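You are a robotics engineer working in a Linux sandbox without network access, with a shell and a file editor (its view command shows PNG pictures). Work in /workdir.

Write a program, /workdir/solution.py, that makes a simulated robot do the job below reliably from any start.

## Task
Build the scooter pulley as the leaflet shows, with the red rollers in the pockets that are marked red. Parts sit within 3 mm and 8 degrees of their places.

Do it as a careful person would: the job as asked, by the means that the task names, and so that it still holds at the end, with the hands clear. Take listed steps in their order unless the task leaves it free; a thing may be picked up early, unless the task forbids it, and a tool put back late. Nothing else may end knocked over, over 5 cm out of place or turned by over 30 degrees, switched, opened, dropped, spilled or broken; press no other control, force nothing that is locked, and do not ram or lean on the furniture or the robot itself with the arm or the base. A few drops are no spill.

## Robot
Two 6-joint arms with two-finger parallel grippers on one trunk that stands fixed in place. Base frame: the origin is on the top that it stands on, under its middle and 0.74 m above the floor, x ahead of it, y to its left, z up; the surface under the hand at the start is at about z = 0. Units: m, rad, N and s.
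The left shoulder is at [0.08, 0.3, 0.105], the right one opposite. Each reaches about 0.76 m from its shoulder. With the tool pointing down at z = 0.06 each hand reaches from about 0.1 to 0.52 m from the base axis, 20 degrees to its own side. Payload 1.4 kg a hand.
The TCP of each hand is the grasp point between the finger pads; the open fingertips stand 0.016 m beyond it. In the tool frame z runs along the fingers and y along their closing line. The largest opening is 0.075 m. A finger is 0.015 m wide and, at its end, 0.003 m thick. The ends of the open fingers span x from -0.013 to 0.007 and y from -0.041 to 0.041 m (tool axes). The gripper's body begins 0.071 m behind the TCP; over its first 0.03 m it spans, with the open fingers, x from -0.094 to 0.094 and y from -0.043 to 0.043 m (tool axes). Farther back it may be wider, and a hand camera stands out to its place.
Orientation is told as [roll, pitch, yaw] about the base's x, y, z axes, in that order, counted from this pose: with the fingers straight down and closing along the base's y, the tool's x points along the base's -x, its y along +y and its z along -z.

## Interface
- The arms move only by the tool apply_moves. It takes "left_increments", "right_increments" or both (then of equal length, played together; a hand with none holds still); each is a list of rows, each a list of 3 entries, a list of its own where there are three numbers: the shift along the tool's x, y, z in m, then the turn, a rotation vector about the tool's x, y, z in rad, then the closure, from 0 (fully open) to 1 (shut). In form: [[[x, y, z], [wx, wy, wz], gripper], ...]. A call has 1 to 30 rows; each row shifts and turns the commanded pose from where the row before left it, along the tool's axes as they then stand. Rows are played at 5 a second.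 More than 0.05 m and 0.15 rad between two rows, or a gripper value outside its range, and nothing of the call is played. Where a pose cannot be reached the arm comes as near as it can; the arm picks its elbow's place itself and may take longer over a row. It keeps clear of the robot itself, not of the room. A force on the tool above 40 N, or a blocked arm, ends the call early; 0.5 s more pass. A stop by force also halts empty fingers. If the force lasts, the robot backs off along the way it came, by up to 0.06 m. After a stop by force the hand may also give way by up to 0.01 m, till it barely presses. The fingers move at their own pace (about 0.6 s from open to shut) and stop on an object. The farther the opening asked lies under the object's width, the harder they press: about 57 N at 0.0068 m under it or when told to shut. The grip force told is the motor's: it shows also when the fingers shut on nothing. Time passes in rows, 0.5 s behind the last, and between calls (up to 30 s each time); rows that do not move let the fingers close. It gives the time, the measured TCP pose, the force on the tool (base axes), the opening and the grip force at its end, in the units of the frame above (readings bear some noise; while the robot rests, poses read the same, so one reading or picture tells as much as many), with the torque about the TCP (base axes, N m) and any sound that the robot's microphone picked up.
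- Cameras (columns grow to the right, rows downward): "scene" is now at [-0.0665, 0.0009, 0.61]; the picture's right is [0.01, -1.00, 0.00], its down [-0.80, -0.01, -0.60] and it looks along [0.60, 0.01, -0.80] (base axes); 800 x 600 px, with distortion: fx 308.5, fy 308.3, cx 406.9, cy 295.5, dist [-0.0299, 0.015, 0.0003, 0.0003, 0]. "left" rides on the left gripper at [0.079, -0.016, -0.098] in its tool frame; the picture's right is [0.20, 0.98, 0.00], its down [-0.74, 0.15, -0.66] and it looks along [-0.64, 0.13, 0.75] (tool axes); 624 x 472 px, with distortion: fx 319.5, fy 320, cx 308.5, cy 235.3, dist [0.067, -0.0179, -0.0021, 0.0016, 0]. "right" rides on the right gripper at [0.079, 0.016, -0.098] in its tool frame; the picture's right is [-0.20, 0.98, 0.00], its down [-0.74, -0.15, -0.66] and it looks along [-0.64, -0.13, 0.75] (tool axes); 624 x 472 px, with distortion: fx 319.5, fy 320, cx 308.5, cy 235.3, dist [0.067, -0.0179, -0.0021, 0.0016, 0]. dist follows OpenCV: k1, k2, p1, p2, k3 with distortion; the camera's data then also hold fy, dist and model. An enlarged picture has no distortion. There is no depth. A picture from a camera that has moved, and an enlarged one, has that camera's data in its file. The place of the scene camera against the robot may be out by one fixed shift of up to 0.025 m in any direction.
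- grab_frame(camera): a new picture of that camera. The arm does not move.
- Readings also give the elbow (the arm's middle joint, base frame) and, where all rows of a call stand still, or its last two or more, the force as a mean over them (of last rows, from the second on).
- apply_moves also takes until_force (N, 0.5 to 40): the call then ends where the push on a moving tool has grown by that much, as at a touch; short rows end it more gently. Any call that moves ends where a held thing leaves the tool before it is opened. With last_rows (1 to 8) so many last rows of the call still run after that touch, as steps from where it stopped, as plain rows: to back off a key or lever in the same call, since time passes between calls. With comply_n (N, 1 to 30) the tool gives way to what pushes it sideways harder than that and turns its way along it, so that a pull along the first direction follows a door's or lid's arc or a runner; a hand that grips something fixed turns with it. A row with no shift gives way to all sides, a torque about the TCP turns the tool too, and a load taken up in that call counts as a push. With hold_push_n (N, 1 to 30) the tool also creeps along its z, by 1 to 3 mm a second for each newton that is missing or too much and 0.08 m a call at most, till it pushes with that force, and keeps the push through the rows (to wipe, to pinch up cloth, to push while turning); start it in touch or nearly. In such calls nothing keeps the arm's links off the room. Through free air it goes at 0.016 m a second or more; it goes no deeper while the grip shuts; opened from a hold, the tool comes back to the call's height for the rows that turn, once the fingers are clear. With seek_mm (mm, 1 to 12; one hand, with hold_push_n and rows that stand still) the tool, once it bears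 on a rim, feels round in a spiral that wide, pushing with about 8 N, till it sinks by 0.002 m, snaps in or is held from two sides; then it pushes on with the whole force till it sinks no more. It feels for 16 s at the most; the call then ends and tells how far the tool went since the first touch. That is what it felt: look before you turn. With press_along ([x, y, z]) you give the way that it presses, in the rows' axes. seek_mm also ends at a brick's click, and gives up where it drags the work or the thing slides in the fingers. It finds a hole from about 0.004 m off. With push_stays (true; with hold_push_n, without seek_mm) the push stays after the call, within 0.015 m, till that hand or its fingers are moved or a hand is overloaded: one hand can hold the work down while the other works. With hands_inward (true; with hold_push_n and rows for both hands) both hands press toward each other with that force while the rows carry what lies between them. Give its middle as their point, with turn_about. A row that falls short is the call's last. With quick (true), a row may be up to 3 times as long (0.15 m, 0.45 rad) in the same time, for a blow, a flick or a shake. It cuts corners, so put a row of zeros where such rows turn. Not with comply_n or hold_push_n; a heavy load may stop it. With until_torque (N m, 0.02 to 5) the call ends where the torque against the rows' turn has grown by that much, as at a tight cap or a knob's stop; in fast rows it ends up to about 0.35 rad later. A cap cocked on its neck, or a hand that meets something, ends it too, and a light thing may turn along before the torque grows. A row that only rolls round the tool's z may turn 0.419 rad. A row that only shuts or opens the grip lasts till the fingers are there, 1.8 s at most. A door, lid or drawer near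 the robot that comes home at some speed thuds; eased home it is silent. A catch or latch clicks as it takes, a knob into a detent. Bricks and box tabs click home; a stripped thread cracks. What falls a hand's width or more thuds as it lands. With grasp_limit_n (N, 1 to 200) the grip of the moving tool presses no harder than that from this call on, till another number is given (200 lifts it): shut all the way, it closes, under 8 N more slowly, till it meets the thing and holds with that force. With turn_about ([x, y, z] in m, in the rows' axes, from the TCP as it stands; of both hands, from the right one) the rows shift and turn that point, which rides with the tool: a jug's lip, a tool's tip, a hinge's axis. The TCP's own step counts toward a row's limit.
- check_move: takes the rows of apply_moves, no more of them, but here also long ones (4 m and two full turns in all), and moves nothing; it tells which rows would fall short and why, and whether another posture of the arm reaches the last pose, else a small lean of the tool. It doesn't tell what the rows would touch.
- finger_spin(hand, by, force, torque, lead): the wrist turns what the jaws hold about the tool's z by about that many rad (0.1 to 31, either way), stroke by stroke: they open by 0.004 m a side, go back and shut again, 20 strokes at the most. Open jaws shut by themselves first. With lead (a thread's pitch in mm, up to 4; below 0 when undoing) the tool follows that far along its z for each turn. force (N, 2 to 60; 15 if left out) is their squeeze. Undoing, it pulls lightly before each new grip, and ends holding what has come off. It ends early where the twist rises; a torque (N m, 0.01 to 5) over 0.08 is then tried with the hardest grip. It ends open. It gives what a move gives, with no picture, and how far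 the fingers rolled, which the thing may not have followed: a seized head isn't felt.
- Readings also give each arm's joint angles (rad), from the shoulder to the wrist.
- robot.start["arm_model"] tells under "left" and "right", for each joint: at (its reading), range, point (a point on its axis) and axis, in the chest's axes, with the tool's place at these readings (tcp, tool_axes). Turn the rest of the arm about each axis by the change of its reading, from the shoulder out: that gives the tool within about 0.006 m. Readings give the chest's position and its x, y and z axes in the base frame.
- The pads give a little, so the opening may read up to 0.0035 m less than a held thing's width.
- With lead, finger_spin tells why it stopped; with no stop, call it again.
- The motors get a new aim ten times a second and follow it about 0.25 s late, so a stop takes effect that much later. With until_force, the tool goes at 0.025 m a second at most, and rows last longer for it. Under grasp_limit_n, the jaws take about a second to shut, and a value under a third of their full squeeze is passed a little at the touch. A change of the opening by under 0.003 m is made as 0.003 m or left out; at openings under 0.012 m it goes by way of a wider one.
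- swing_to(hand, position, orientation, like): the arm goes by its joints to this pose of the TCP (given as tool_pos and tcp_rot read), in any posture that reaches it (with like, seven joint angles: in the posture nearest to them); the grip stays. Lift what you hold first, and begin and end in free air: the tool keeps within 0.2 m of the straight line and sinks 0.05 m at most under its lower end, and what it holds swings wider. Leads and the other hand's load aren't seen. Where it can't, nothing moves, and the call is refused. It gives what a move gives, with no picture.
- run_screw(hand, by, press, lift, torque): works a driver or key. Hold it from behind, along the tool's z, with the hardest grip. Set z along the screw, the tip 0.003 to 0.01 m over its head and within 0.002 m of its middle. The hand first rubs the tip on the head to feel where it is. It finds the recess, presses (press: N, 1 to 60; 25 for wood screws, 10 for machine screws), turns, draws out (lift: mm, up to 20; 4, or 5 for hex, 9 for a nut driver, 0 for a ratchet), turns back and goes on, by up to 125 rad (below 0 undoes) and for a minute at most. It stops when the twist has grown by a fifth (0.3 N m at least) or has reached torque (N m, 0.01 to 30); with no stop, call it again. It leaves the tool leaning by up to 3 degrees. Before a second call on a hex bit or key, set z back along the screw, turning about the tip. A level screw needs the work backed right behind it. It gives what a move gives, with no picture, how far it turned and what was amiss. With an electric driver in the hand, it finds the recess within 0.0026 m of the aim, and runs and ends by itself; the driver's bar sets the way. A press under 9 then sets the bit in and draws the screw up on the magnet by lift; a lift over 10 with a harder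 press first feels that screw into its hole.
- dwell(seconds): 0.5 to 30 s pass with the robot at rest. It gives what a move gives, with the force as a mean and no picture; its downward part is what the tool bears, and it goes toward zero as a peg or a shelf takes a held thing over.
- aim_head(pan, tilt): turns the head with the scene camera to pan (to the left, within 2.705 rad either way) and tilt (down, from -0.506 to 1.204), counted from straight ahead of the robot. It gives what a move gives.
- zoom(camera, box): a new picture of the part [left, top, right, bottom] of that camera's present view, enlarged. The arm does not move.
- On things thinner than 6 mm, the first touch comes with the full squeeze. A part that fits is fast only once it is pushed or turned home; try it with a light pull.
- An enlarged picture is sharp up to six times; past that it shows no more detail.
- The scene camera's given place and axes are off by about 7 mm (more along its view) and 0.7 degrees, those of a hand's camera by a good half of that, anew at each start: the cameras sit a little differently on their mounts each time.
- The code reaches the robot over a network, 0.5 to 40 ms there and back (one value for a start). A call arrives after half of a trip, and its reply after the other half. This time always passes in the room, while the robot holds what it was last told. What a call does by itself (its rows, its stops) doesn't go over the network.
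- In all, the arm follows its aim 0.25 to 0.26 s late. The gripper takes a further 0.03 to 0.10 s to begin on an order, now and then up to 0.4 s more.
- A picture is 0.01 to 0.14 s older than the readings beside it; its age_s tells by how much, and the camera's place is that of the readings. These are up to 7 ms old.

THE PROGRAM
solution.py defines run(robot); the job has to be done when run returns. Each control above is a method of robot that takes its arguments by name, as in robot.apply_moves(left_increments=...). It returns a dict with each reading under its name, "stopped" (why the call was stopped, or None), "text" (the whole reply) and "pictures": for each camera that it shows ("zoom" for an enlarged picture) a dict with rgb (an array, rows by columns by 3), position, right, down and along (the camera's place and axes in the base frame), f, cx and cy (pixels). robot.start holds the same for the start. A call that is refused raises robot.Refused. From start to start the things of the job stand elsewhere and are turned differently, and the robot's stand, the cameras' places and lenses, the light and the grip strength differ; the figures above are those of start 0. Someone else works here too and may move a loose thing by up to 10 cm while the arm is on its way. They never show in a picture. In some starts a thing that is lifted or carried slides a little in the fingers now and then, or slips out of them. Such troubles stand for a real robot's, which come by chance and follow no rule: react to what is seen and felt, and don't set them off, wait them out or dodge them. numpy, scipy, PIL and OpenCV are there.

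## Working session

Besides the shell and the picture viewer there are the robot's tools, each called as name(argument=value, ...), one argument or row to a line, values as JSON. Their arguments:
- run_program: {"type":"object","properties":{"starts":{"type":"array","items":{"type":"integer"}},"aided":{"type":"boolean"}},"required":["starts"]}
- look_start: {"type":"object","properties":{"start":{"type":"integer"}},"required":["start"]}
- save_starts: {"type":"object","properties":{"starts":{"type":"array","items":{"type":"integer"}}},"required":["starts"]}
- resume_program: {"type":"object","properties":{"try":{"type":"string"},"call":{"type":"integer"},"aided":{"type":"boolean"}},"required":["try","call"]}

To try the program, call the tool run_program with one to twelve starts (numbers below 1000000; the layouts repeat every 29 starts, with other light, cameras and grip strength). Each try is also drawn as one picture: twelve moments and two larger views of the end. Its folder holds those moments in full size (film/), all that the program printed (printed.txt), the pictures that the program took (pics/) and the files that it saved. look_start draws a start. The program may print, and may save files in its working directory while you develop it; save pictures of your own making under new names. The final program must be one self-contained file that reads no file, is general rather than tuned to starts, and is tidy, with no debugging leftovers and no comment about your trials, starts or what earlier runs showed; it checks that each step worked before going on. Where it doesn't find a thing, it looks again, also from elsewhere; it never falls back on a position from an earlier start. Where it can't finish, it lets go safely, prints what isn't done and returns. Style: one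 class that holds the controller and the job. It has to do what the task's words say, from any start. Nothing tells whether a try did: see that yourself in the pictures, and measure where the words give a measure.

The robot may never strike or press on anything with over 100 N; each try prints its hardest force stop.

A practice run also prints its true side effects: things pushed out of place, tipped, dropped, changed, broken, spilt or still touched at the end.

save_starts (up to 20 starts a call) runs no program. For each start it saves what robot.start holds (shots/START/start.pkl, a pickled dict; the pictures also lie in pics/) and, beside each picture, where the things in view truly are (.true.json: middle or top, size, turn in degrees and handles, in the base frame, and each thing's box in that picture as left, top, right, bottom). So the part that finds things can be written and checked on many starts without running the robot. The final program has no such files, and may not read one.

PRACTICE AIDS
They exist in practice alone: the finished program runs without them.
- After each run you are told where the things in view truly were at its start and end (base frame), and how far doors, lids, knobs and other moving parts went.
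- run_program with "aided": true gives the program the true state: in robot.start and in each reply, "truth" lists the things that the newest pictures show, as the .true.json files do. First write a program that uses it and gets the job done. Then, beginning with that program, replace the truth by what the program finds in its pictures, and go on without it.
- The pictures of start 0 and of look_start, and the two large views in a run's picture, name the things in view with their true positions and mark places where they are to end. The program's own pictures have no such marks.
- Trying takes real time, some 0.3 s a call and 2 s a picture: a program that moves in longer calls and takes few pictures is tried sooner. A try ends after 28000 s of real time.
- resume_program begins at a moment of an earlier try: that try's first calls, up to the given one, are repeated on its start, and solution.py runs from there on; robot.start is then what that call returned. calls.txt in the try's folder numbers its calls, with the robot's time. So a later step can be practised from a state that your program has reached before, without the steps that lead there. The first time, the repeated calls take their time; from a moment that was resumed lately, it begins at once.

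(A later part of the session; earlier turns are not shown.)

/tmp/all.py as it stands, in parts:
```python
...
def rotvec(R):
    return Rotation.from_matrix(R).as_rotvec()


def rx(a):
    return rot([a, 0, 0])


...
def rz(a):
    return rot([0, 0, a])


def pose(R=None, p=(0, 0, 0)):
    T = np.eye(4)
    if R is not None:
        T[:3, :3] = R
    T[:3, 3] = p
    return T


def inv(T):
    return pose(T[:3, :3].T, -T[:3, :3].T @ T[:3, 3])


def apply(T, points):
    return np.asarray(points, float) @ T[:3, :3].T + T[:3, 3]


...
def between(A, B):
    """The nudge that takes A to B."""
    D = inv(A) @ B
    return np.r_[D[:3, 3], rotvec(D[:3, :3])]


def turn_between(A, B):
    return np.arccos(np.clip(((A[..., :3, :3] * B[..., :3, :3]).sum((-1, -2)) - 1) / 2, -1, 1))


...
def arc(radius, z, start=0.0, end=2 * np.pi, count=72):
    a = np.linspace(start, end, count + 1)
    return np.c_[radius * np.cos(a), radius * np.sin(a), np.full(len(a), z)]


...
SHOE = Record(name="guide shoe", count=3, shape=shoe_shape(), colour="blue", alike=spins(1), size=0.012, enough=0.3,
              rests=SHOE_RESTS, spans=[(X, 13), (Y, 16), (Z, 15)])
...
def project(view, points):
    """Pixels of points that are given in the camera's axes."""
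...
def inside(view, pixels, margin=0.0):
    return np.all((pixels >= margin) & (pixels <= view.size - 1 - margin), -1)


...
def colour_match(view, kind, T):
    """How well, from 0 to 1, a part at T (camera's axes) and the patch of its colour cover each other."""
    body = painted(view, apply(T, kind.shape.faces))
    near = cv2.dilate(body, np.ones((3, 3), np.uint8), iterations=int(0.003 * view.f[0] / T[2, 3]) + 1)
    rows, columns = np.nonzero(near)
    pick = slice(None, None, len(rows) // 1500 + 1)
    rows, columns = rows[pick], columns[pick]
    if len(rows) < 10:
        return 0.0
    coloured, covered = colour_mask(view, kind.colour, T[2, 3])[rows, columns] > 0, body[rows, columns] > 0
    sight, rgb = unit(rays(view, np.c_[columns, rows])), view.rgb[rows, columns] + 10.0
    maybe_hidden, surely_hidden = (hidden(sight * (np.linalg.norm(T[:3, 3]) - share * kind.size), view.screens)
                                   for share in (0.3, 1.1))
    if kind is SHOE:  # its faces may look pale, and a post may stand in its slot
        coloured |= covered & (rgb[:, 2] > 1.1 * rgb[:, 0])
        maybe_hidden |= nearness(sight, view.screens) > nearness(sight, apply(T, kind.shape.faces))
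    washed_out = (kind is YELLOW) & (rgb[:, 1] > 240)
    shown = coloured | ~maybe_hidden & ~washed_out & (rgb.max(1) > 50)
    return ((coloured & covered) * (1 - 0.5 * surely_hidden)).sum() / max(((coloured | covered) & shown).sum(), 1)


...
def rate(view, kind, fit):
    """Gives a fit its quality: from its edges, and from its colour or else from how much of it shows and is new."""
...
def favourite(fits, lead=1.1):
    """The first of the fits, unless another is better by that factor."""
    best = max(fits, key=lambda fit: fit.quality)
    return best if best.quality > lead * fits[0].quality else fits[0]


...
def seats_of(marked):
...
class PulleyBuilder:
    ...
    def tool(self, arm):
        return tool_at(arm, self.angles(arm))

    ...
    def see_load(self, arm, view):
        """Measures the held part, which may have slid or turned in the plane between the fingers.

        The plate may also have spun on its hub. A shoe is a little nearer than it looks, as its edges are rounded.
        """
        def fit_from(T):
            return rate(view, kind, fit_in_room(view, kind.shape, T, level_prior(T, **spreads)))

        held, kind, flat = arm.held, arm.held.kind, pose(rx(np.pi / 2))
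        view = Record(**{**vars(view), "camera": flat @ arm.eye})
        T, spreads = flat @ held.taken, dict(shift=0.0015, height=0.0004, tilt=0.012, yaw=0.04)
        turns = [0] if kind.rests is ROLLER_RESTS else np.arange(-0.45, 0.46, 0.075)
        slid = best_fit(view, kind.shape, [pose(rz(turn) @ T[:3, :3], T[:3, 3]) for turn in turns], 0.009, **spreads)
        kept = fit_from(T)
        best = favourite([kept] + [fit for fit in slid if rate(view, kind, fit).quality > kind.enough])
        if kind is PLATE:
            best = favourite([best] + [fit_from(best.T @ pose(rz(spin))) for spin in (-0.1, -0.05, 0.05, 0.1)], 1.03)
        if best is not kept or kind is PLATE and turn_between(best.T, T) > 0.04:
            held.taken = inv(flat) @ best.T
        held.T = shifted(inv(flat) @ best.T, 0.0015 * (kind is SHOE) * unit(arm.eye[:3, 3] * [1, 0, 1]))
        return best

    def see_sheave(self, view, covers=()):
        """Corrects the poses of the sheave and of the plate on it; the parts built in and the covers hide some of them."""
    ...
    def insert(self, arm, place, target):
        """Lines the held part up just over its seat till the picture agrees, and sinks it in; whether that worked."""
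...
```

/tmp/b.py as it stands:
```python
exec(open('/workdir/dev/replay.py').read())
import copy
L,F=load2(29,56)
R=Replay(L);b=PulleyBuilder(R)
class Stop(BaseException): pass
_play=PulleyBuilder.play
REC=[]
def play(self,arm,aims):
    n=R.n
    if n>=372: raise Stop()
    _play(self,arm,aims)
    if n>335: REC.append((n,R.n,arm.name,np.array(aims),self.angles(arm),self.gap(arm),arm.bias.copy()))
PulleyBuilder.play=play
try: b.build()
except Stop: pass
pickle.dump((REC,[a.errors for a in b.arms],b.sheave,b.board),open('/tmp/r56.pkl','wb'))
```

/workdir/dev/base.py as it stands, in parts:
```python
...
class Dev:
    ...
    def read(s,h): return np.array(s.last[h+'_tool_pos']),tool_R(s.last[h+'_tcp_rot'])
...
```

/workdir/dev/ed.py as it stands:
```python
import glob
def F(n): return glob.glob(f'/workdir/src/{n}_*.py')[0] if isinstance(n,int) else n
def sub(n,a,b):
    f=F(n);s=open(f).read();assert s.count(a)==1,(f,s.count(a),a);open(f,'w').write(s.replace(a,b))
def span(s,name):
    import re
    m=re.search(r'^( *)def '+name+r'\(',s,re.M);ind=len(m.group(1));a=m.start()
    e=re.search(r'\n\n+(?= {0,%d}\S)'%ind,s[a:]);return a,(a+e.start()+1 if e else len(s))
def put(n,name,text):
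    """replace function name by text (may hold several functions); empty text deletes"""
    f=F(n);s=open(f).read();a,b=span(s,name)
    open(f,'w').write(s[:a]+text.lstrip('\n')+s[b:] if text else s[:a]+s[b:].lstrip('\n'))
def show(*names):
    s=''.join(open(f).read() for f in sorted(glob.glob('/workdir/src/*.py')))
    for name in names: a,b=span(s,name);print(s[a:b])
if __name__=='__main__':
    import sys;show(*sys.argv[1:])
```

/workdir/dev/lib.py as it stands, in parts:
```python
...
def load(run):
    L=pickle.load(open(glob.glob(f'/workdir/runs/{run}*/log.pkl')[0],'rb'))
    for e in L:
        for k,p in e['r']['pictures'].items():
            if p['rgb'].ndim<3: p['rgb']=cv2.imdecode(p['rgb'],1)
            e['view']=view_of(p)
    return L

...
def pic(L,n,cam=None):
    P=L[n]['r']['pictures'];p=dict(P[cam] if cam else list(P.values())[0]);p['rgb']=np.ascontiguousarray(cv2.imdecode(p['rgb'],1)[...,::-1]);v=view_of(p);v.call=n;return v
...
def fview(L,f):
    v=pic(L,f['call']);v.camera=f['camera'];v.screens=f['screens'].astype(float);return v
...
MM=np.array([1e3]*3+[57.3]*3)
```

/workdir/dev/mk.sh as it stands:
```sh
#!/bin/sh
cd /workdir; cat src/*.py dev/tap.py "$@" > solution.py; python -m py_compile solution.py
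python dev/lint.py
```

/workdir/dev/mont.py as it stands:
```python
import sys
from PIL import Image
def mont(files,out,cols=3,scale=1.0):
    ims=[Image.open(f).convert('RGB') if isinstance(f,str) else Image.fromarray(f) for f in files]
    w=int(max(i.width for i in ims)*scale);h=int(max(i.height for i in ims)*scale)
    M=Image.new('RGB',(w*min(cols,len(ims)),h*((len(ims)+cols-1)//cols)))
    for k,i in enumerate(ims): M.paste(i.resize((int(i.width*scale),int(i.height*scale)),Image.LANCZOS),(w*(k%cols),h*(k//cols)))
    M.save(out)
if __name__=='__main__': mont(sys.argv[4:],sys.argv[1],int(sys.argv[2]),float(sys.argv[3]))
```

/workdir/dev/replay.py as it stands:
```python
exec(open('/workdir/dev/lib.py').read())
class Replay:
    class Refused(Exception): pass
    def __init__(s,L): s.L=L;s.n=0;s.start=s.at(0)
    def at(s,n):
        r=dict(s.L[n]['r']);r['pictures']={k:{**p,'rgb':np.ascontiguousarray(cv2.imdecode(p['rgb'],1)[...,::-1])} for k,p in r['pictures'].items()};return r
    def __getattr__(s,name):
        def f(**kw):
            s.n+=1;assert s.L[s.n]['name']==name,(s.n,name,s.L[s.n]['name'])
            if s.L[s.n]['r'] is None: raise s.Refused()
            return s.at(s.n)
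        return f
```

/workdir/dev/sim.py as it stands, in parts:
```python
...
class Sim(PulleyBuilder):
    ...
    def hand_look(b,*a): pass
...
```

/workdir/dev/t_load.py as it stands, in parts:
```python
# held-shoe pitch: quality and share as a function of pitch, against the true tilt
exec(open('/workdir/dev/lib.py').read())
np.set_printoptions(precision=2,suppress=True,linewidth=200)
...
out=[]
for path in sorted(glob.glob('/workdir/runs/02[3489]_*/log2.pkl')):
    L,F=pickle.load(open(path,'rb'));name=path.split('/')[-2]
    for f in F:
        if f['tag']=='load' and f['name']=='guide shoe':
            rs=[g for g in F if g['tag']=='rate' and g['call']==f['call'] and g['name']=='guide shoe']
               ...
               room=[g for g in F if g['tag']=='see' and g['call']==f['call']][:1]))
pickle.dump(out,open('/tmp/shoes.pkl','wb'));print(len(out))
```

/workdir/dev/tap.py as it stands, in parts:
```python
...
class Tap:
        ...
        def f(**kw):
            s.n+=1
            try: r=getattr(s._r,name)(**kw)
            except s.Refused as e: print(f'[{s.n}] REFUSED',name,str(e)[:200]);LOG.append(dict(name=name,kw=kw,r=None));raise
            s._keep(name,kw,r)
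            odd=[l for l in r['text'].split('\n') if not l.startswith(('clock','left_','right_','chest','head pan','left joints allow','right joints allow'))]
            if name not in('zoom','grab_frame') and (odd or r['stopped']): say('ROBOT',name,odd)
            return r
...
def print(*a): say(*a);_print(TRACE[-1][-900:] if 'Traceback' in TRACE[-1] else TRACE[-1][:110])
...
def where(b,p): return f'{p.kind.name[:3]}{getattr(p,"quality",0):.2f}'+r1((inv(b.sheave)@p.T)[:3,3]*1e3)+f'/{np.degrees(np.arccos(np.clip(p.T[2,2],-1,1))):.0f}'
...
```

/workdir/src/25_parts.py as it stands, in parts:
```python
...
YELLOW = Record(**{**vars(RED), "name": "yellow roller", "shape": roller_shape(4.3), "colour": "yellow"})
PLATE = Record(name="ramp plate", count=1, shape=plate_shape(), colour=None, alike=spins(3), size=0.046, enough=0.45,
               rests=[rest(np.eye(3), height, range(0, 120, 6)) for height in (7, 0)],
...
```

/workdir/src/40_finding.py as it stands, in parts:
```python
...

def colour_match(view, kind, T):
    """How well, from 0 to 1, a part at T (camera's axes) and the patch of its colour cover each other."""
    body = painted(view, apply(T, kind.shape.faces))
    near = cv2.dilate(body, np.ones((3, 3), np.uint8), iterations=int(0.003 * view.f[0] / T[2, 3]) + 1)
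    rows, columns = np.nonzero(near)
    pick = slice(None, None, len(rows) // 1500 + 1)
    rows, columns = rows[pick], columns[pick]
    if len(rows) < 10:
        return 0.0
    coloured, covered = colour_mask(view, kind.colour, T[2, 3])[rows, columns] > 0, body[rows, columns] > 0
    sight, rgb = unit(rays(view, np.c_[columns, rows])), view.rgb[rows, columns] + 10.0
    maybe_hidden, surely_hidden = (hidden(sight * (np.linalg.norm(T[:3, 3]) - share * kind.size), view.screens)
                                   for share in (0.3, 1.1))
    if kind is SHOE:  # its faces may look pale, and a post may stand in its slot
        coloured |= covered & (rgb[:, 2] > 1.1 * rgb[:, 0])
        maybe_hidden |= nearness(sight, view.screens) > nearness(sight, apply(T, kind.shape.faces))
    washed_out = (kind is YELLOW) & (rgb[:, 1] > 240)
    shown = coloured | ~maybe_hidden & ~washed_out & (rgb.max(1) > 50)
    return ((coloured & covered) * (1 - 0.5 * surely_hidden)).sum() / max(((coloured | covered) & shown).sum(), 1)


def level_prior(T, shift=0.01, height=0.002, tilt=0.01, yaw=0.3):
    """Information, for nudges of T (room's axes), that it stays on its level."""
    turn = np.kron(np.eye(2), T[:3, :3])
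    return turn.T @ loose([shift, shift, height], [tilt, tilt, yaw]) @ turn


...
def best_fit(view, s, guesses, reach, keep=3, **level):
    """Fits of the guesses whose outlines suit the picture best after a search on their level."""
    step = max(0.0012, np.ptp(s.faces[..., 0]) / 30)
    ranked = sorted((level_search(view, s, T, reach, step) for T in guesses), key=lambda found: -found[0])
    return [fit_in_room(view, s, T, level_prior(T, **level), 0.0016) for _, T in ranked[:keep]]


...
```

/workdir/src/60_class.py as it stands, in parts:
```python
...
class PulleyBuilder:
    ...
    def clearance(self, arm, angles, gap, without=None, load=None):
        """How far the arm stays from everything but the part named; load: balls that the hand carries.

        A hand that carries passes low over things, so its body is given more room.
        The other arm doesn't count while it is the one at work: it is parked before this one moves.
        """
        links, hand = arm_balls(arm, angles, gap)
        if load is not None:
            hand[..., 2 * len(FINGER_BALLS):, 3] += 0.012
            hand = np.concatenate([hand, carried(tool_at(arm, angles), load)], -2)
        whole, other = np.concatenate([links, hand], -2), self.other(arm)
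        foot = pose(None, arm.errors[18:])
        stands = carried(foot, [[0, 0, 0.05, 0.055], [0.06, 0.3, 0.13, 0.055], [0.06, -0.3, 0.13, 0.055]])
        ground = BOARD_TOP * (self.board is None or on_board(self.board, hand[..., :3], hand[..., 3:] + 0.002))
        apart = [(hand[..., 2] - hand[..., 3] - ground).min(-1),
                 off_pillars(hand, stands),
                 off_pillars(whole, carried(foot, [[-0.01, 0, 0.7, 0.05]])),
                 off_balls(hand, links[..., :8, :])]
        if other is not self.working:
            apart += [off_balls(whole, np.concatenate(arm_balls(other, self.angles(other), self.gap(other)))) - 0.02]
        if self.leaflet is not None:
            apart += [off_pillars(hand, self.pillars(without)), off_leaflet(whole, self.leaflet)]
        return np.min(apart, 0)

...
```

View /tmp/m.png

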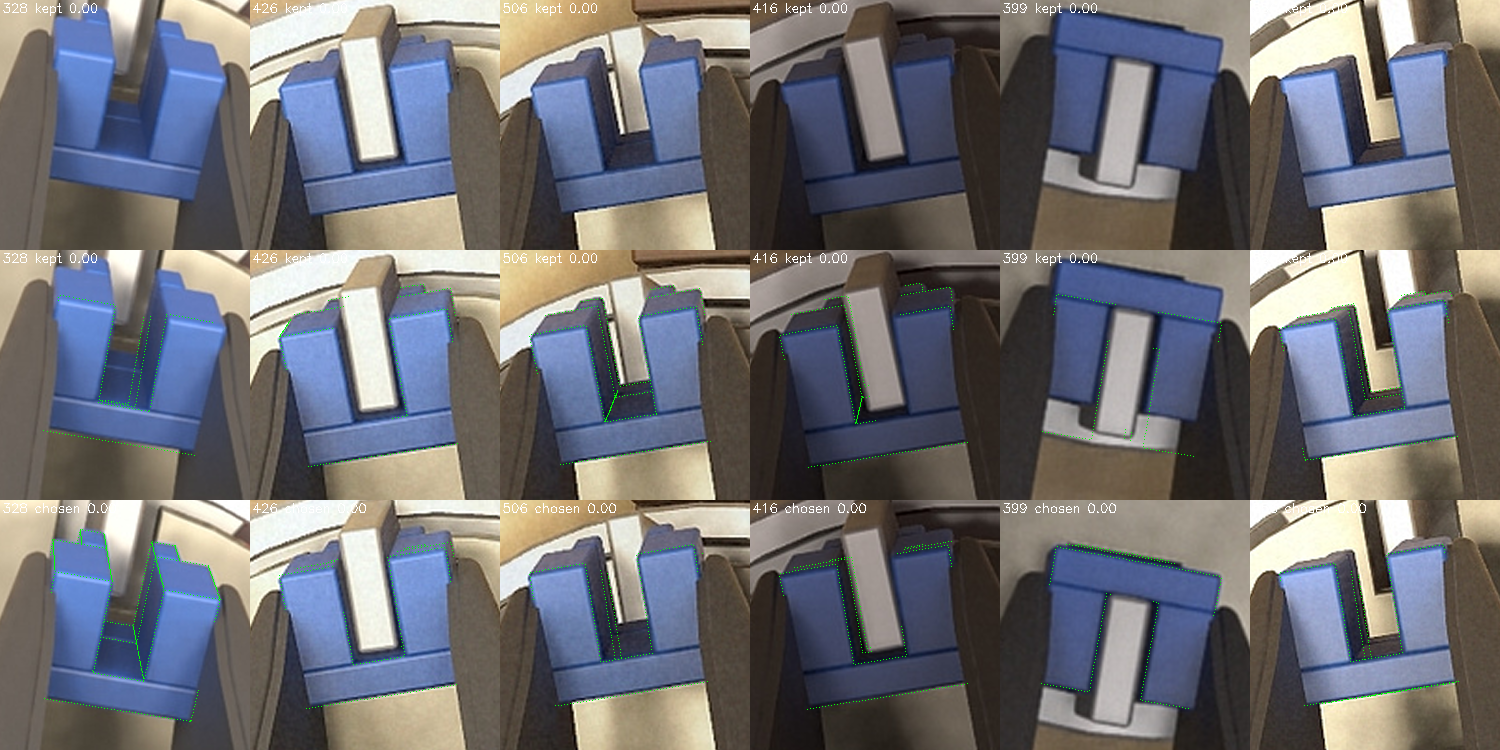

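```bash
cd /workdir && cat > /tmp/a.py <<'E'
exec(open('/workdir/dev/lib.py').read())
np.set_printoptions(precision=2,suppress=True,linewidth=200)
O=pickle.load(open('/tmp/shoes.pkl','rb'))
src=open('/workdir/src/40_finding.py').read()
a=src.index('def colour_match');b=src.index('def level_prior');base=src[a:b]
old='coloured |= covered & (rgb[:, 2] > 1.1 * rgb[:, 0])'
V={'old':old,
 'rel':'hue = rgb[:, 2] / rgb[:, 0]; coloured |= covered & (hue > 1.15 * np.median(hue[~covered]))',
 'all':'hue = rgb[:, 2] / rgb[:, 0]; coloured |= (hue > np.where(covered,1.15,1.35) * np.median(hue[~covered])) & (covered|~maybe_hidden)'}
CM={}
for k,t in V.items():
    g=dict(globals());exec(base.replace(old,t),g);CM[k]=g['colour_match']
flat=pose(rx(np.pi/2));spreads=dict(shift=0.0015, height=0.0004, tilt=0.012, yaw=0.01)
for o in O:
    if o['changed']:
        v=pic({0:dict(r=dict(pictures={'zoom':o['pic']}))},0);v.camera=flat@o['eye'];v.screens=o['screens'].astype(float)
        T=v.camera@o['kept']
        fits=[best_fit(v,SHOE.shape,[pose(rz(t)@T[:3,:3],T[:3,3])],0.009,**spreads)[0] for t in np.radians(np.arange(-24,25,4))]
        print(o['name'],o['call'],'chosen %.1f'%np.degrees(rotvec((v.camera@o['chosen'])[:3,:3]@T[:3,:3].T)[2]))
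        sh=np.array([f.share for f in fits]);print('  shr',sh)
        for k in CM: print('  '+k,np.sqrt(sh)*np.array([CM[k](v,SHOE,f.seen) for f in fits])**2)
E
python /tmp/a.py
```

```text
023_start19 328 chosen 20.5
  shr [0.52 0.53 0.5  0.52 0.46 0.68 0.67 0.56 0.53 0.58 0.72 0.76 0.73]
  old [0.51 0.53 0.57 0.57 0.36 0.5  0.48 0.43 0.51 0.61 0.78 0.83 0.81]
  rel [0.53 0.54 0.59 0.58 0.36 0.51 0.49 0.45 0.53 0.62 0.79 0.84 0.83]
  all [0.51 0.53 0.56 0.56 0.35 0.48 0.46 0.43 0.51 0.59 0.76 0.84 0.82]
024_start21 259 chosen 0.4
  shr [0.48 0.51 0.49 0.51 0.57 0.61 0.67 0.68 0.61 0.56 0.53 0.49 0.46]
  old [0.51 0.54 0.43 0.62 0.64 0.69 0.72 0.71 0.69 0.66 0.62 0.58 0.54]
  rel [0.55 0.58 0.47 0.68 0.71 0.75 0.79 0.77 0.73 0.72 0.69 0.63 0.58]
  all [0.5  0.52 0.43 0.62 0.67 0.73 0.76 0.76 0.71 0.7  0.64 0.59 0.56]
024_start22 234 chosen -21.3
  shr [0.66 0.72 0.73 0.63 0.62 0.58 0.59 0.5  0.49 0.43 0.39 0.38 0.36]
  old [0.64 0.69 0.72 0.61 0.57 0.54 0.5  0.45 0.4  0.29 0.26 0.2  0.24]
  rel [0.7  0.74 0.75 0.68 0.68 0.67 0.68 0.6  0.55 0.41 0.37 0.44 0.45]
  all [0.64 0.65 0.66 0.63 0.63 0.65 0.67 0.59 0.55 0.39 0.35 0.42 0.42]
024_start22 250 chosen 18.1
  shr [0.3  0.28 0.27 0.28 0.27 0.29 0.32 0.36 0.3  0.3  0.36 0.33 0.25]
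  old [0.39 0.37 0.38 0.38 0.42 0.35 0.34 0.38 0.35 0.39 0.5  0.46 0.41]
  rel [0.44 0.43 0.44 0.43 0.45 0.41 0.4  0.46 0.41 0.44 0.54 0.5  0.44]
  all [0.41 0.39 0.4  0.38 0.37 0.34 0.33 0.37 0.32 0.34 0.42 0.4  0.36]
024_start22 292 chosen -0.3
  shr [0.59 0.57 0.61 0.61 0.68 0.78 0.8  0.76 0.6  0.67 0.67 0.61 0.53]
  old [0.4  0.41 0.44 0.5  0.6  0.69 0.72 0.7  0.59 0.47 0.4  0.35 0.21]
  rel [0.57 0.59 0.62 0.65 0.75 0.83 0.84 0.81 0.69 0.67 0.64 0.59 0.48]
  all [0.52 0.55 0.58 0.63 0.73 0.81 0.82 0.73 0.6  0.49 0.46 0.42 0.33]
024_start24 232 chosen 17.2
  shr [0.6  0.51 0.42 0.57 0.52 0.51 0.6  0.65 0.66 0.71 0.76 0.76 0.7 ]
  old [0.5  0.46 0.22 0.43 0.43 0.45 0.69 0.76 0.78 0.82 0.86 0.84 0.8 ]
  rel [0.51 0.47 0.22 0.44 0.45 0.46 0.7  0.77 0.79 0.83 0.87 0.87 0.82]
  all [0.45 0.41 0.2  0.4  0.41 0.43 0.62 0.7  0.73 0.8  0.85 0.86 0.81]
024_start28 241 chosen -2.9
  shr [0.63 0.54 0.63 0.55 0.63 0.79 0.79 0.78 0.7  0.57 0.67 0.72 0.66]
  old [0.34 0.36 0.47 0.59 0.72 0.85 0.87 0.87 0.81 0.72 0.76 0.82 0.66]
  rel [0.34 0.37 0.47 0.59 0.73 0.85 0.87 0.87 0.83 0.74 0.77 0.82 0.68]
  all [0.34 0.37 0.47 0.59 0.73 0.85 0.86 0.86 0.82 0.74 0.77 0.81 0.67]
024_start28 287 chosen -17.4
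  shr [0.53 0.74 0.7  0.69 0.63 0.65 0.68 0.64 0.58 0.53 0.49 0.48 0.46]
  old [0.55 0.78 0.74 0.73 0.68 0.65 0.63 0.55 0.5  0.44 0.4  0.38 0.35]
  rel [0.58 0.82 0.8  0.8  0.75 0.77 0.8  0.74 0.64 0.6  0.54 0.52 0.49]
  all [0.43 0.61 0.6  0.61 0.61 0.73 0.79 0.74 0.64 0.59 0.53 0.51 0.49]
024_start28 422 chosen 18.0
  shr [0.48 0.59 0.52 0.5  0.6  0.46 0.57 0.57 0.63 0.66 0.74 0.72 0.67]
  old [0.58 0.56 0.55 0.51 0.5  0.56 0.48 0.7  0.76 0.78 0.82 0.8  0.76]
  rel [0.6  0.59 0.57 0.53 0.51 0.57 0.51 0.71 0.78 0.8  0.84 0.82 0.78]
  all [0.44 0.43 0.41 0.41 0.44 0.46 0.46 0.61 0.71 0.75 0.83 0.81 0.77]
028_start1 426 chosen -8.7
  shr [0.61 0.8  0.83 0.82 0.77 0.66 0.75 0.63 0.57 0.52 0.49 0.51 0.48]
  old [0.56 0.79 0.82 0.83 0.81 0.73 0.8  0.72 0.61 0.52 0.52 0.49 0.48]
  rel [0.58 0.83 0.84 0.85 0.83 0.77 0.83 0.74 0.65 0.57 0.57 0.57 0.57]
  all [0.48 0.66 0.7  0.7  0.71 0.76 0.82 0.74 0.64 0.54 0.57 0.57 0.57]
028_start1 506 chosen -14.6
  shr [0.49 0.65 0.76 0.73 0.64 0.6  0.68 0.66 0.58 0.52 0.49 0.48 0.43]
  old [0.56 0.72 0.81 0.79 0.76 0.72 0.72 0.7  0.55 0.53 0.46 0.43 0.37]
  rel [0.67 0.74 0.85 0.82 0.78 0.75 0.81 0.79 0.7  0.65 0.61 0.57 0.52]
  all [0.62 0.6  0.7  0.65 0.65 0.7  0.81 0.79 0.66 0.62 0.58 0.53 0.49]
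028_start1 668 chosen 0.9
  shr [0.54 0.55 0.56 0.59 0.58 0.6  0.64 0.58 0.57 0.49 0.45 0.4  0.41]
  old [0.61 0.63 0.63 0.65 0.63 0.65 0.68 0.65 0.63 0.56 0.51 0.5  0.54]
  rel [0.71 0.72 0.72 0.74 0.73 0.74 0.77 0.72 0.72 0.66 0.62 0.59 0.6 ]
  all [0.63 0.65 0.66 0.67 0.67 0.68 0.71 0.66 0.66 0.6  0.53 0.49 0.49]
028_start30 416 chosen -8.7
  shr [0.65 0.79 0.84 0.81 0.79 0.72 0.76 0.69 0.61 0.56 0.5  0.5  0.46]
  old [0.58 0.8  0.87 0.83 0.81 0.72 0.7  0.67 0.58 0.48 0.51 0.45 0.44]
  rel [0.61 0.84 0.88 0.87 0.87 0.81 0.85 0.78 0.67 0.63 0.61 0.59 0.56]
  all [0.56 0.78 0.81 0.78 0.81 0.8  0.85 0.77 0.66 0.61 0.6  0.58 0.54]
028_start30 474 chosen 5.4
  shr [0.79 0.67 0.74 0.72 0.65 0.68 0.7  0.81 0.77 0.73 0.64 0.6  0.63]
  old [0.47 0.5  0.48 0.49 0.56 0.63 0.76 0.88 0.85 0.8  0.72 0.67 0.71]
  rel [0.47 0.51 0.51 0.5  0.57 0.63 0.77 0.89 0.85 0.81 0.75 0.68 0.72]
  all [0.47 0.5  0.49 0.5  0.56 0.61 0.73 0.85 0.82 0.79 0.74 0.66 0.68]
028_start54 399 chosen 7.0
  shr [0.48 0.48 0.57 0.67 0.7  0.83 0.84 0.82 0.81 0.79 0.68 0.5  0.59]
  old [0.47 0.56 0.56 0.63 0.78 0.88 0.89 0.88 0.86 0.78 0.6  0.53 0.58]
  rel [0.48 0.55 0.58 0.65 0.79 0.89 0.89 0.88 0.87 0.79 0.61 0.54 0.58]
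  all [0.47 0.55 0.57 0.64 0.79 0.89 0.87 0.86 0.87 0.77 0.58 0.5  0.58]
029_start1 556 chosen -10.5
  shr [0.42 0.45 0.68 0.8  0.74 0.71 0.76 0.68 0.55 0.4  0.42 0.37 0.38]
  old [0.37 0.47 0.7  0.78 0.77 0.73 0.67 0.61 0.51 0.36 0.3  0.31 0.17]
  rel [0.54 0.61 0.77 0.85 0.83 0.8  0.82 0.75 0.65 0.5  0.5  0.47 0.25]
  all [0.52 0.59 0.76 0.83 0.81 0.79 0.82 0.75 0.64 0.49 0.48 0.45 0.18]
```

```bash
cd /workdir && cat > /tmp/a.py <<'E'
exec(open('/workdir/dev/lib.py').read())
np.set_printoptions(precision=2,suppress=True,linewidth=200)
src=open('/workdir/src/40_finding.py').read()
a=src.index('def colour_match');b=src.index('def level_prior');base=src[a:b]
old='coloured |= covered & (rgb[:, 2] > 1.1 * rgb[:, 0])'
V={'old':old,
 'all':'hue = rgb[:, 2] / rgb[:, 0]; coloured |= (hue > np.where(covered,1.15,1.35) * np.median(hue[~covered])) & (covered|~maybe_hidden) & (coloured.mean()>0.1)'}
CM={}
for k,t in V.items():
    g=dict(globals());exec(base.replace(old,t),g);CM[k]=g['colour_match']
R={'sight':[],'seat':[],'empty':[],'load':[]}
for path in sorted(glob.glob('/workdir/runs/02[3489]_*/log2.pkl')):
    L,F=pickle.load(open(path,'rb'));name=path.split('/')[-2]
    used={f['call'] for f in F if f['tag'] in('load','seat')}
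    best={}
    for f in F:
        if f['tag']=='rate' and f['name']=='guide shoe' and f['call'] not in used and f['q']>best.get(f['call'],dict(q=0))['q']: best[f['call']]=f
    ev=lambda v,T:[CM[k](v,SHOE,T) for k in CM]
    for f in best.values(): R['sight'].append(ev(fview(L,f),f['seen']))
    for f in F:
        if f['tag'] in('seat','load') and f['name']=='guide shoe': R[f['tag']].append(ev(fview(L,f),f['seen']))
        if f['tag']=='seat' and f['name']=='ramp plate':
            v=fview(L,f);sh=[g for g in F if g['tag']=='see' and g['call']==f['call']][0]['seen']
            for s in seats_of([0,2,4])[-3:]: R['empty'].append(ev(v,sh@s.home))
for k,r in R.items(): print(k,len(r));print(np.percentile(r,[0,1,5,25,50,75,100],axis=0).T)
E
python /tmp/a.py
```

```text
sight 84
[[0.84 0.87 0.9  0.95 0.96 0.97 1.  ]
 [0.1  0.13 0.77 0.98 0.99 0.99 1.  ]]
seat 102
[[0.88 0.89 0.94 0.96 0.98 0.99 1.  ]
 [0.94 0.95 0.95 0.97 0.98 0.99 1.  ]]
empty 72
[[0.   0.   0.   0.   0.   0.   0.98]
 [0.   0.   0.   0.   0.   0.   0.96]]
load 481
[[0.8  0.89 0.91 0.94 0.95 0.97 1.  ]
 [0.01 0.1  0.14 0.91 0.96 0.98 1.  ]]
```

```bash
cd /workdir && sed -n 1,10p /tmp/a.py > /tmp/b.py && cat >> /tmp/b.py <<'E'
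O=pickle.load(open('/tmp/shoes.pkl','rb'));n=0
for o in O:
    v=pic({0:dict(r=dict(pictures={'zoom':o['pic']}))},0);v.screens=o['screens'].astype(float)
    r=[CM[k](v,SHOE,o['chosen']) for k in CM]
    if r[1]<.7 and n<12: n+=1;print(o['name'],o['call'],r,CM['all'](v,SHOE,o['chosen']),CM['old'](v,SHOE,o['chosen']))
E
python /tmp/b.py
```

```text
024_start22 292 [np.float64(0.918918918918919), np.float64(0.23809523809523808)] 0.23809523809523808 0.918918918918919
028_start1 502 [np.float64(0.9411764705882353), np.float64(0.18095238095238095)] 0.18095238095238095 0.9411764705882353
028_start1 650 [np.float64(0.9229287090558767), np.float64(0.07560137457044673)] 0.07560137457044673 0.9229287090558767
028_start1 654 [np.float64(0.9177820267686424), np.float64(0.0625)] 0.0625 0.9177820267686424
028_start1 656 [np.float64(0.935361216730038), np.float64(0.1353135313531353)] 0.1353135313531353 0.935361216730038
028_start1 660 [np.float64(0.9244935543278084), np.float64(0.1059322033898305)] 0.1059322033898305 0.9244935543278084
028_start1 664 [np.float64(0.9426386233269598), np.float64(0.11494252873563218)] 0.11494252873563218 0.9426386233269598
028_start1 668 [np.float64(0.9313131313131313), np.float64(0.06607929515418502)] 0.06607929515418502 0.9313131313131313
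028_start30 424 [np.float64(0.9443478260869566), np.float64(0.25252525252525254)] 0.25252525252525254 0.9443478260869566
028_start30 507 [np.float64(0.951171875), np.float64(0.30851063829787234)] 0.30851063829787234 0.951171875
028_start30 512 [np.float64(0.9354838709677419), np.float64(0.17567567567567569)] 0.17567567567567569 0.9354838709677419
028_start30 516 [np.float64(0.9040816326530612), np.float64(0.072)] 0.072 0.9040816326530612
```

```bash
cd /workdir && sed -i 's/ & (coloured.mean()>0.1)//' /tmp/a.py && sed -i 's/\[0,1,5,25,50,75,100\]/[0,1,5,25,50,75,90,95,98,100]/' /tmp/a.py && python /tmp/a.py
```

```text
sight 84
[[0.84 0.87 0.9  0.95 0.96 0.97 0.98 0.99 0.99 1.  ]
 [0.67 0.73 0.82 0.98 0.99 0.99 0.99 0.99 0.99 1.  ]]
seat 102
[[0.88 0.89 0.94 0.96 0.98 0.99 1.   1.   1.   1.  ]
 [0.94 0.95 0.95 0.97 0.98 0.99 0.99 1.   1.   1.  ]]
empty 72
[[0.   0.   0.   0.   0.   0.   0.4  0.94 0.95 0.98]
 [0.   0.   0.   0.01 0.07 0.16 0.29 0.93 0.95 0.96]]
load 481
[[0.8  0.89 0.91 0.94 0.95 0.97 0.98 0.99 0.99 1.  ]
 [0.82 0.83 0.86 0.94 0.96 0.98 0.99 0.99 0.99 1.  ]]
```

```bash
cd /workdir && sed -i 's/np.median(hue\[~covered\]))/max(np.median(hue[~covered]),0.7))/' /tmp/a.py && python /tmp/a.py; cat > /tmp/e.py <<'E'
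import sys;sys.path.insert(0,'dev')
from ed import *
sub(40,'''    if kind is SHOE:  # its faces may look pale, and a post may stand in its slot
        coloured |= covered & (rgb[:, 2] > 1.1 * rgb[:, 0])
''','''    if kind is SHOE:  # its faces may look only a little bluer than what is round it, and a post may stand in its slot
        hue = rgb[:, 2] / rgb[:, 0]
        plain = max(np.median(np.append(hue[~covered], 1)), 0.7)
        coloured |= np.where(covered, hue > 1.15 * plain, (hue > 1.35 * plain) & ~maybe_hidden)
''')
sub(70,'''        kept = fit_from(T)
        best = favourite([kept] + [fit for fit in slid if rate(view, kind, fit).quality > kind.enough])
''','''        slid += best_fit(view, kind.shape, [T], 0.009, **spreads) if kind is SHOE else []
        kept = fit_from(T)
        for fit in slid:
            rate(view, kind, fit).quality *= 1 - 0.25 * (kind is SHOE) * turn_between(fit.T, T)
        best = favourite([kept] + [fit for fit in slid if fit.quality > kind.enough])
''')
E
python /tmp/e.py; cat > dev/t_load2.py <<'E'
# re-run see_load on all recorded held-shoe pictures (needs /tmp/shoes.pkl from t_load.py)
exec(open('/workdir/dev/lib.py').read())
np.set_printoptions(precision=1,suppress=True,linewidth=200)
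O=pickle.load(open('/tmp/shoes.pkl','rb'))
tilt=lambda T:np.degrees(np.arccos(np.clip(T[2,2],-1,1)))
bad=fixed=0
for o in O:
    v=pic({0:dict(r=dict(pictures={'zoom':o['pic']}))},0);v.screens=o['screens'].astype(float)
    T=o['eye']@o['kept'];arm=Record(eye=o['eye'],held=Record(kind=SHOE,taken=T,T=T))
    f=PulleyBuilder.see_load(None,arm,v);ch=arm.held.taken is not T;s=''
    if o['truth'] and o['room']:
        cam=o['room'][0]['camera'];sh=cam@o['room'][0]['seen']
        ts=[t for t in o['truth'] if 'sheave' in t['name']][0]
        p=(cam@o['chosen'])[:3,3]-sh[:3,3]
        t=min([t for t in o['truth'] if 'shoe' in t['name']],key=lambda t:np.linalg.norm((np.array(t['centre'])-ts['centre'])[:2]-p[:2])).get('tilt',0)
        a,b=tilt(inv(sh)@cam@o['kept']),tilt(inv(sh)@cam@f.seen);s='true %d kept %.0f now %.0f'%(t,a,b)
        if abs(a-t)>5: bad+=1;fixed+=abs(b-t)<=5;continue
    if ch or o['changed']: print(o['name'],o['call'],'was'*o['changed'],'NOW'*ch,between(o['kept'],f.seen)*MM,round(f.quality,2),s)
print('bad',bad,'fixed',fixed)
E
python dev/t_load2.py
```

```text
sight 84
[[0.84 0.87 0.9  0.95 0.96 0.97 0.98 0.99 0.99 1.  ]
 [0.77 0.79 0.89 0.98 0.98 0.99 0.99 0.99 1.   1.  ]]
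seat 102
[[0.88 0.89 0.94 0.96 0.98 0.99 1.   1.   1.   1.  ]
 [0.94 0.95 0.95 0.97 0.98 0.99 0.99 1.   1.   1.  ]]
empty 72
[[0.   0.   0.   0.   0.   0.   0.4  0.94 0.95 0.98]
 [0.   0.   0.   0.01 0.07 0.14 0.29 0.93 0.95 0.96]]
load 481
[[0.8  0.89 0.91 0.94 0.95 0.97 0.98 0.99 0.99 1.  ]
 [0.82 0.83 0.87 0.94 0.96 0.98 0.99 0.99 0.99 1.  ]]
024_start21 259 was NOW [-3.3  0.3  3.9 -0.5 -0.8  0.2] 0.77 
024_start22 234 was  [ 0.  -0.   0.  -0.2 -0.2  0. ] 0.63 
024_start22 250 was NOW [  2.8  -0.3   4.2   0.2 -14.4  -0. ] 0.4 
024_start22 292 was  [-0.3  0.1 -0.1  0.   0.5 -0.3] 0.84 
024_start24 232 was NOW [ -0.4   0.    3.5   1.4 -16.4  -0. ] 0.8 
024_start28 241 was  [-0.  -0.   0.1  0.  -0.1  0.1] 0.88 
024_start28 287 was  [0.  0.  0.1 0.  0.  0. ] 0.78 
024_start28 422 was NOW [ -1.7  -0.1  -0.2  -0.5 -17.8  -0.1] 0.76 
028_start1 426 was  [-0.  -0.  -0.  -0.2  0.  -0.1] 0.82 true 1 kept 1 now 1
028_start1 506 was  [-0.1  0.  -0.5 -0.2 -1.   0.1] 0.81 true 14 kept 13 now 14
028_start1 668 was  [-0.4  0.  -0.4 -0.8 -0.   0.1] 0.72 true 1 kept 1 now 2
028_start30 416 was  [-0.1  0.1 -0.6  0.2 -0.3 -0.1] 0.85 true 1 kept 0 now 1
028_start30 474 was  [ 1.2 -0.2  1.8  0.3 -5.2 -0.1] 0.83 true 3 kept 4 now 1
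028_start54 399 was NOW [-4.  -0.2 -0.3  0.3  6.6  0.1] 0.87 true 1 kept 1 now 7
029_start1 556 was  [ 0.  -0.   0.1 -0.2  0.1  0.1] 0.79 true 1 kept 0 now 0
bad 72 fixed 1
```

```bash
cd /workdir && cat dev/sim.py; cat dev/e_drop.py
```

```text
# kinematic stand-in: tests planning only.  sim.py <mode> <repeats> [starts]
exec(open('/workdir/dev/lib.py').read())
import time
class Fake:
    class Refused(Exception): pass
    def __init__(s,st): s.start=st;s.s=dict(st);s.C={h:told_pose(st,h) for h in SIDE};s.s['text']='';s.s['stopped']=None;s.b=None;s.worst=1
    def put(s,h,T):
        q,room=inverse(h,T)
        if room<-.02 or (q<LOWEST).any() or (q>HIGHEST).any(): s.s['text']='out of reach';s.C[h]=forward(h,told_angles(s.s,h));return False
        s.C[h]=T;s.s[h+'_joint angles']=as_told(q,h);return True
    def apply_moves(s,**kw):
        (k,rows),=kw.items();h=k.split('_')[0];s.s=dict(s.s,text='');arm=s.b.arms[h=='right'];Q=[]
        for a,w,c in rows:
            assert np.linalg.norm(a)<.05 and np.linalg.norm(w)<.15,(a,w)
            if not s.put(h,nudge(s.C[h],np.r_[a,w])): break
            Q.append(told_angles(s.s,h))
        s.s[h+'_finger_gap']=s.b.w-.001 if c==1 else .075*(1-c)
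        if Q:
            c=s.b.clearance(arm,np.array(Q),s.s[h+'_finger_gap'],s.b.part);s.worst=min(s.worst,c.min())
            if c.min()<-.003: import traceback;s.b.log.append(f"HIT{c.min()*1e3:.0f}@{c.argmin()}/{len(c)}{h[0]}:"+'>'.join(f.name for f in traceback.extract_stack()[-6:-2]))
        return s.s
    def swing_to(s,hand,position,orientation,like): s.put(hand,pose(Rotation.from_euler('xyz',orientation).as_matrix()@TOOL[:3,:3],position));return s.s
class Sim(PulleyBuilder):
    part=None;w=0
    def setup(b,things,rng,mode):
        g=lambda n:[pose(rz(np.radians(t['yaw'])),t['centre']) for t in things if n in t['name']]
        b.board=levelled(g('board')[0],BOARD_TOP)@pose(rz(0));b.sheave=b.board@pose(None,[0,-.02,0]);b.leaflet=levelled((g('leaflet')+[b.board@pose(None,[0,.255,0])])[0],0)
        b.sheave=b.sheave@pose(rz(np.radians(SY)))
        b.open_seats=seats_of((0,2,4));B=b.board
        b.lying=[Record(kind=k,T=B@pose(ry(np.pi/2),[s*x,-.085,.009])) for k,s in((RED,1),(YELLOW,-1)) for x in(.125,.18,.235)]
        b.lying+=[Record(kind=PLATE,T=B@pose(rz(np.radians(SY+30)),[-.235,.035,.007]))]+[Record(kind=BOSS,T=levelled(T,.029)) for T in g('boss')]+[Record(kind=SHOE,T=levelled(T,.0225)) for T in g('shoe')]
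        for k in KINDS:
            while b.missing(k)>0: b.lying.append(Record(kind=k,T=B@pose(None,[rng.uniform(0,.3),.08,k.rests[0].height])))
        for p in b.lying:
            if mode and (p.kind is not PLATE or mode==1):
                for _ in range(100):
                    way=p.kind.rests[0] if mode==1 else rng.choice(p.kind.rests);a=rng.uniform(0,7)
                    T=pose(rz(rng.uniform(0,7))@way.R,np.r_[p.T[:2,3]+rng.uniform(.03,.1)*np.array([np.cos(a),np.sin(a)]),BOARD_TOP+way.height*(p.kind is not PLATE)]);P=b.pillars(p)
                    if on_board(B,T[:3,3],-p.kind.size) and (np.linalg.norm(P[:,:2]-T[:2,3],axis=1)-P[:,3]).min()>p.kind.size+.01: p.T=T;break
        for a in b.arms: a.lag=np.full(6,1e-4)
        b.log=[]
    def find_sheave(b): return True
    def survey(b): b.park_both()
    def sight(b,*a): pass
    def look_in_hand(b,*a): pass
    def see_load(b,*a): pass
    def hand_look(b,*a): pass
    def review(b,*a): pass
    def overview(b): pass
    def inspect(b,arm,place,unsure=False): return place.home
    def calibrate(b,arm):
        b.set_gap(arm,.075);n=0
        for q in b.stations(arm,apply(b.sheave,.02*UP),0)[:1]: b.travel(arm,q);n+=1
        arm.calibrated=True;b.log.append(f'cal{n}')
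    def let_go(b,arm):
        b.part=b.lying[-1] if b.lying else None;super().let_go(arm)
    def release_pose(b,arm):
        T=super().release_pose(arm);b.log.append('NOSPOT' if T is arm.held.source else f'({T[0,3]:.2f},{T[1,3]:.2f})');return T
    def draw_board(b): b.w=.017;b.part=None;super().draw_board()
    def follow_board(b,pull):
        b.log.append(f'DRAW{b.working.name[0]}{(pull*1e3).round()}');b.board=shifted(b.board,.85*pull);b.sheave=shifted(b.sheave,.85*pull)
        for p in b.lying: p.T=shifted(p.T,.85*pull)
        b.park_both()
    def skim(b,arm,*a):
        w=super().skim(arm,*a)
        b.log+=['X']*(w is None and b.log[-1]!='X');return w
    def pick(b,plan):
        b.part=plan.part;b.w=plan.width;b.log.append(f"{plan.part.kind.name[:2]}{'R' if plan.arm.name=='right' else ''}{ ['','*','#','>','_'][[FIT,RELAY,FREE,STRETCH,SCOOP].index(plan.manner)]}{plan.cost:.1f}"+f"s{np.degrees(np.arcsin(abs((plan.part.T@plan.grasp)[2,1]))):.0f}"*(plan.manner is STRETCH));super().pick(plan)
SY=float(os.environ.get('SY',0))
if __name__=='__main__':
  mode=int(sys.argv[1]);_p=print
  for s in map(int,sys.argv[3:] or range(20)):
    for rep in range(int(sys.argv[2])):
        st,things=shot(s);r=Fake(st);b=Sim(r);r.b=b;b.setup(things,np.random.default_rng(rep+100*s),mode);t=time.time()
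        def print(*a):
            m=' '.join(map(str,a))[:60]
            if m not in b.log and 'built' not in m and 'Not done' not in m: b.log.append(m)
        b.build();_p(s,f'{time.time()-t:.0f}s clr{r.worst*1e3:.0f}',*b.log,flush=True)


# ---- injected drops (tests recovery)
DR=Record(rng=None,left=None,todo=None)
@after('pick')
def _(b,r,plan):
    if DR.rng is None:
        DR.rng=np.random.default_rng(int(abs(b.robot.start['pictures']['scene']['f'])*1e3)+SEED)
        DR.todo={k.name:int(DR.rng.integers(k.count)) for k in KINDS if k.name[:2] in DROP}
    n=plan.part.kind.name;DR.left=None
    if n in DR.todo:
        DR.todo[n]-=1
        if DR.todo[n]<0: DR.left=int(DR.rng.integers(4,ROWS))
@after('let_go')
def _(b,r,arm): DR.left=None
_play=PulleyBuilder.play
def play(b,arm,aims):
    if DR.left is None or not arm.held or arm.closure<1: return _play(b,arm,aims)
    if DR.left>len(aims): DR.left-=len(aims);return _play(b,arm,aims)
    n,DR.left=DR.left,None;del DR.todo[arm.held.kind.name]
    _play(b,arm,aims[:n]);print('DROP',arm.held.kind.name,r1(b.carried_pose(arm)[:3,3]*1e3))
    b.grip(arm,b.gap(arm)+.005);b.move(arm,[(raised(arm.name,b.angles(arm),.012),.012,None)]);b.grip(arm,0);arm.adrift=True
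    raise RuntimeError('injected drop')
PulleyBuilder.play=play
SEED=0;ROWS=70;DROP=('bo','re','ye','ra','gu')
```

```bash
cd /workdir && python - <<'E'
s=open('dev/sim.py').read()
s=s.replace("    def hand_look(b,*a): pass\n","    def hand_look(b,*a): pass\n    def see_sheave(b,*a):\n        arm=b.working;p=apply(inv(b.tool(arm)@arm.eye)@b.sheave,arc(.052,.023,count=24));b.log.append(f'vis{inside(arm.view,project(arm.view,p)).mean():.2f}')\n")
open('dev/sim.py','w').write(s)
E
(python dev/sim.py 0 1 0 1 27 25 > /tmp/s0.txt 2>&1 &  python dev/sim.py 0 1 2 16 9 13 20 > /tmp/s1.txt 2>&1; wait); cat /tmp/s0.txt /tmp/s1.txt | cut -c1-330
```

```text
0 13s clr2 cal1 bo0.6 re0.6 re0.5 re0.6 ye0.5 ye0.5 ye0.6 ra0.5 gu0.4 gu1.1 cal1 guR0.8
1 39s clr-2 cal1 boR0.5 reR0.7 reR0.6 X cal1 re0.6 X yeR*6.8 (0.41,-0.08) yeR0.6 ye>4.5s12 (0.45,-0.15) X yeR0.4 X ye>10.7s38 (0.41,-0.06) ye0.6 raR_4.5 (0.35,-0.14) raR0.5 guR1.4 guR*4.5 (0.41,-0.08) guR0.8 guR*6.9 (0.41,-0.11) X guR0.6 X
27 43s clr-4 cal1 boR0.6 reR0.8 reR0.6 X cal1 re0.6 X ye>3.3s11 (0.42,-0.05) X yeR0.5 ye>6.3s22 (0.44,-0.04) X yeR0.6 X vis1.00 HIT-4@0/2l:fetch>draw_board>draw_board>grip HIT-4@0/21l:draw_board>draw_board>haul>move DRAWl[-28.  28.  -0.] ye>8.6s32 (0.41,-0.01) ye0.6 raR_3.9 (0.28,-0.04) raR0.5 guR0.7 gu0.6 guR*6.4 (0.41,-0.04) X
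25 32s clr-2 cal1 boR0.5 reR0.5 reR0.6 X cal1 re0.7 yeR*6.8 (0.42,-0.14) yeR0.6 yeR>3.5s10 (0.39,-0.08) X yeR0.6 X yeR>7.9s29 (0.36,-0.08) X ye0.8 raR4.7 X gu3.2 guR*4.5 (0.42,-0.14) guR0.9 guR*4.5 (0.42,-0.15) guR0.8 X
2 13s clr-14 HIT-14@1/30r:park_both>park>travel>move cal1 bo0.3 re0.5 re0.5 re0.6 ye0.5 ye0.5 ye0.8 ra0.9 gu0.5 gu0.7 gu*5.5 (0.50,0.11) gu0.7
16 15s clr1 cal1 boR0.6 reR0.5 reR0.5 reR0.7 yeR0.6 yeR0.5 yeR0.6 raR0.2 guR0.7 guR1.0 guR*6.7 (0.32,-0.12) guR0.8
9 14s clr1 cal1 bo0.3 re0.1 re0.5 re0.6 ye0.5 ye0.5 ye0.6 ra0.2 gu0.2 gu0.5 gu0.7
13 14s clr1 cal1 bo0.6 re0.6 re0.5 re0.6 ye0.5 ye0.6 ye1.0 ra1.9 gu0.6 gu1.1 gu*6.9 (0.34,0.10) gu0.6
20 12s clr1 cal1 bo0.3 re0.3 re0.5 re0.6 ye0.5 ye0.5 ye0.6 ra0.6 gu0.5 gu0.5 gu1.0
```

```bash
cd /workdir && head -8 dev/lib.py | cut -c1-200; sed -i 's/3\] += 0.012/3] += 0.0/' src/60_class.py; (python dev/sim.py 0 1 1 27 > /tmp/s0.txt 2>&1 & sleep 3; python dev/sim.py 0 1 25 > /tmp/s1.txt 2>&1; wait); sed -i 's/3\] += 0.0$/3] += 0.012/' src/60_class.py; grep -n "FINGER_BALLS):" src/60_class.py; cat /tmp/s0.txt /tmp/s1.txt | cut -c1-330
```

```text
import numpy as np, cv2, pickle, json, sys, glob, os
from types import SimpleNamespace as Record
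from scipy.spatial.transform import Rotation
from PIL import Image
np.set_printoptions(precision=4,suppress=True,linewidth=200)
PIXEL_MIDDLE=0.5; EDGE_NOISE=2.0
open('/tmp/all.py','w').write(''.join(open(_f).read() for _f in sorted(glob.glob('/workdir/src/*.py'))));exec(compile(open('/tmp/all.py').read(),'/tmp/all.py','exec'))
exec(open('/workdir/dev/mont.py').read().split("if __name__")[0])
110:            hand[..., 2 * len(FINGER_BALLS):, 3] += 0.012
1 38s clr-2 cal1 boR0.5 reR0.7 reR0.6 X cal1 re0.6 X yeR*6.8 (0.41,-0.08) yeR0.6 ye>4.5s12 (0.45,-0.15) X yeR0.4 X ye>10.7s38 (0.39,-0.11) ye0.6 raR_4.5 (0.38,-0.11) raR0.5 guR1.4 guR*4.5 (0.39,-0.08) guR0.8 guR*6.9 (0.41,-0.08) guR0.6 X
27 43s clr-4 cal1 boR0.6 reR0.8 reR0.6 X cal1 re0.6 X ye>3.3s11 (0.42,-0.05) yeR0.5 ye>6.3s22 (0.53,-0.15) X yeR0.7 X vis1.00 HIT-4@0/2l:fetch>draw_board>draw_board>grip HIT-4@0/21l:draw_board>draw_board>haul>move DRAWl[-28.  28.  -0.] ye>8.6s32 (0.40,-0.06) ye0.7 raR_3.9 (0.28,-0.07) raR0.5 guR0.7 gu0.6 guR*6.4 (0.44,-0.10) X g
25 32s clr-2 cal1 boR0.5 reR0.5 reR0.6 X cal1 re0.7 yeR*6.8 (0.42,-0.14) yeR0.6 yeR>3.5s10 (0.39,-0.08) yeR0.6 X yeR>7.9s29 (0.35,-0.07) ye1.6 raR4.7 X gu3.2 guR*4.5 (0.42,-0.14) guR0.9 guR*4.5 (0.41,-0.12) guR0.8 X
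```

```bash
cd /workdir && grep -c noskim runs/02[3489]*/trace.txt | sed 's/runs.//; s/.trace.txt//' | tr '\n' ' '; sh dev/mk.sh
```

```text
023_start13:0 023_start19:0 023_start3:0 023_start9:0 024_start20:0 024_start21:0 024_start22:0 024_start23:1 024_start24:0 024_start25:3 024_start26:0 024_start27:2 024_start28:0 028_start1:10 028_start25:3 028_start27:8 028_start30:12 028_start54:6 028_start56:4 029_start1:11 029_start25:4 029_start27:2 029_start30:3 029_start56:9 
```

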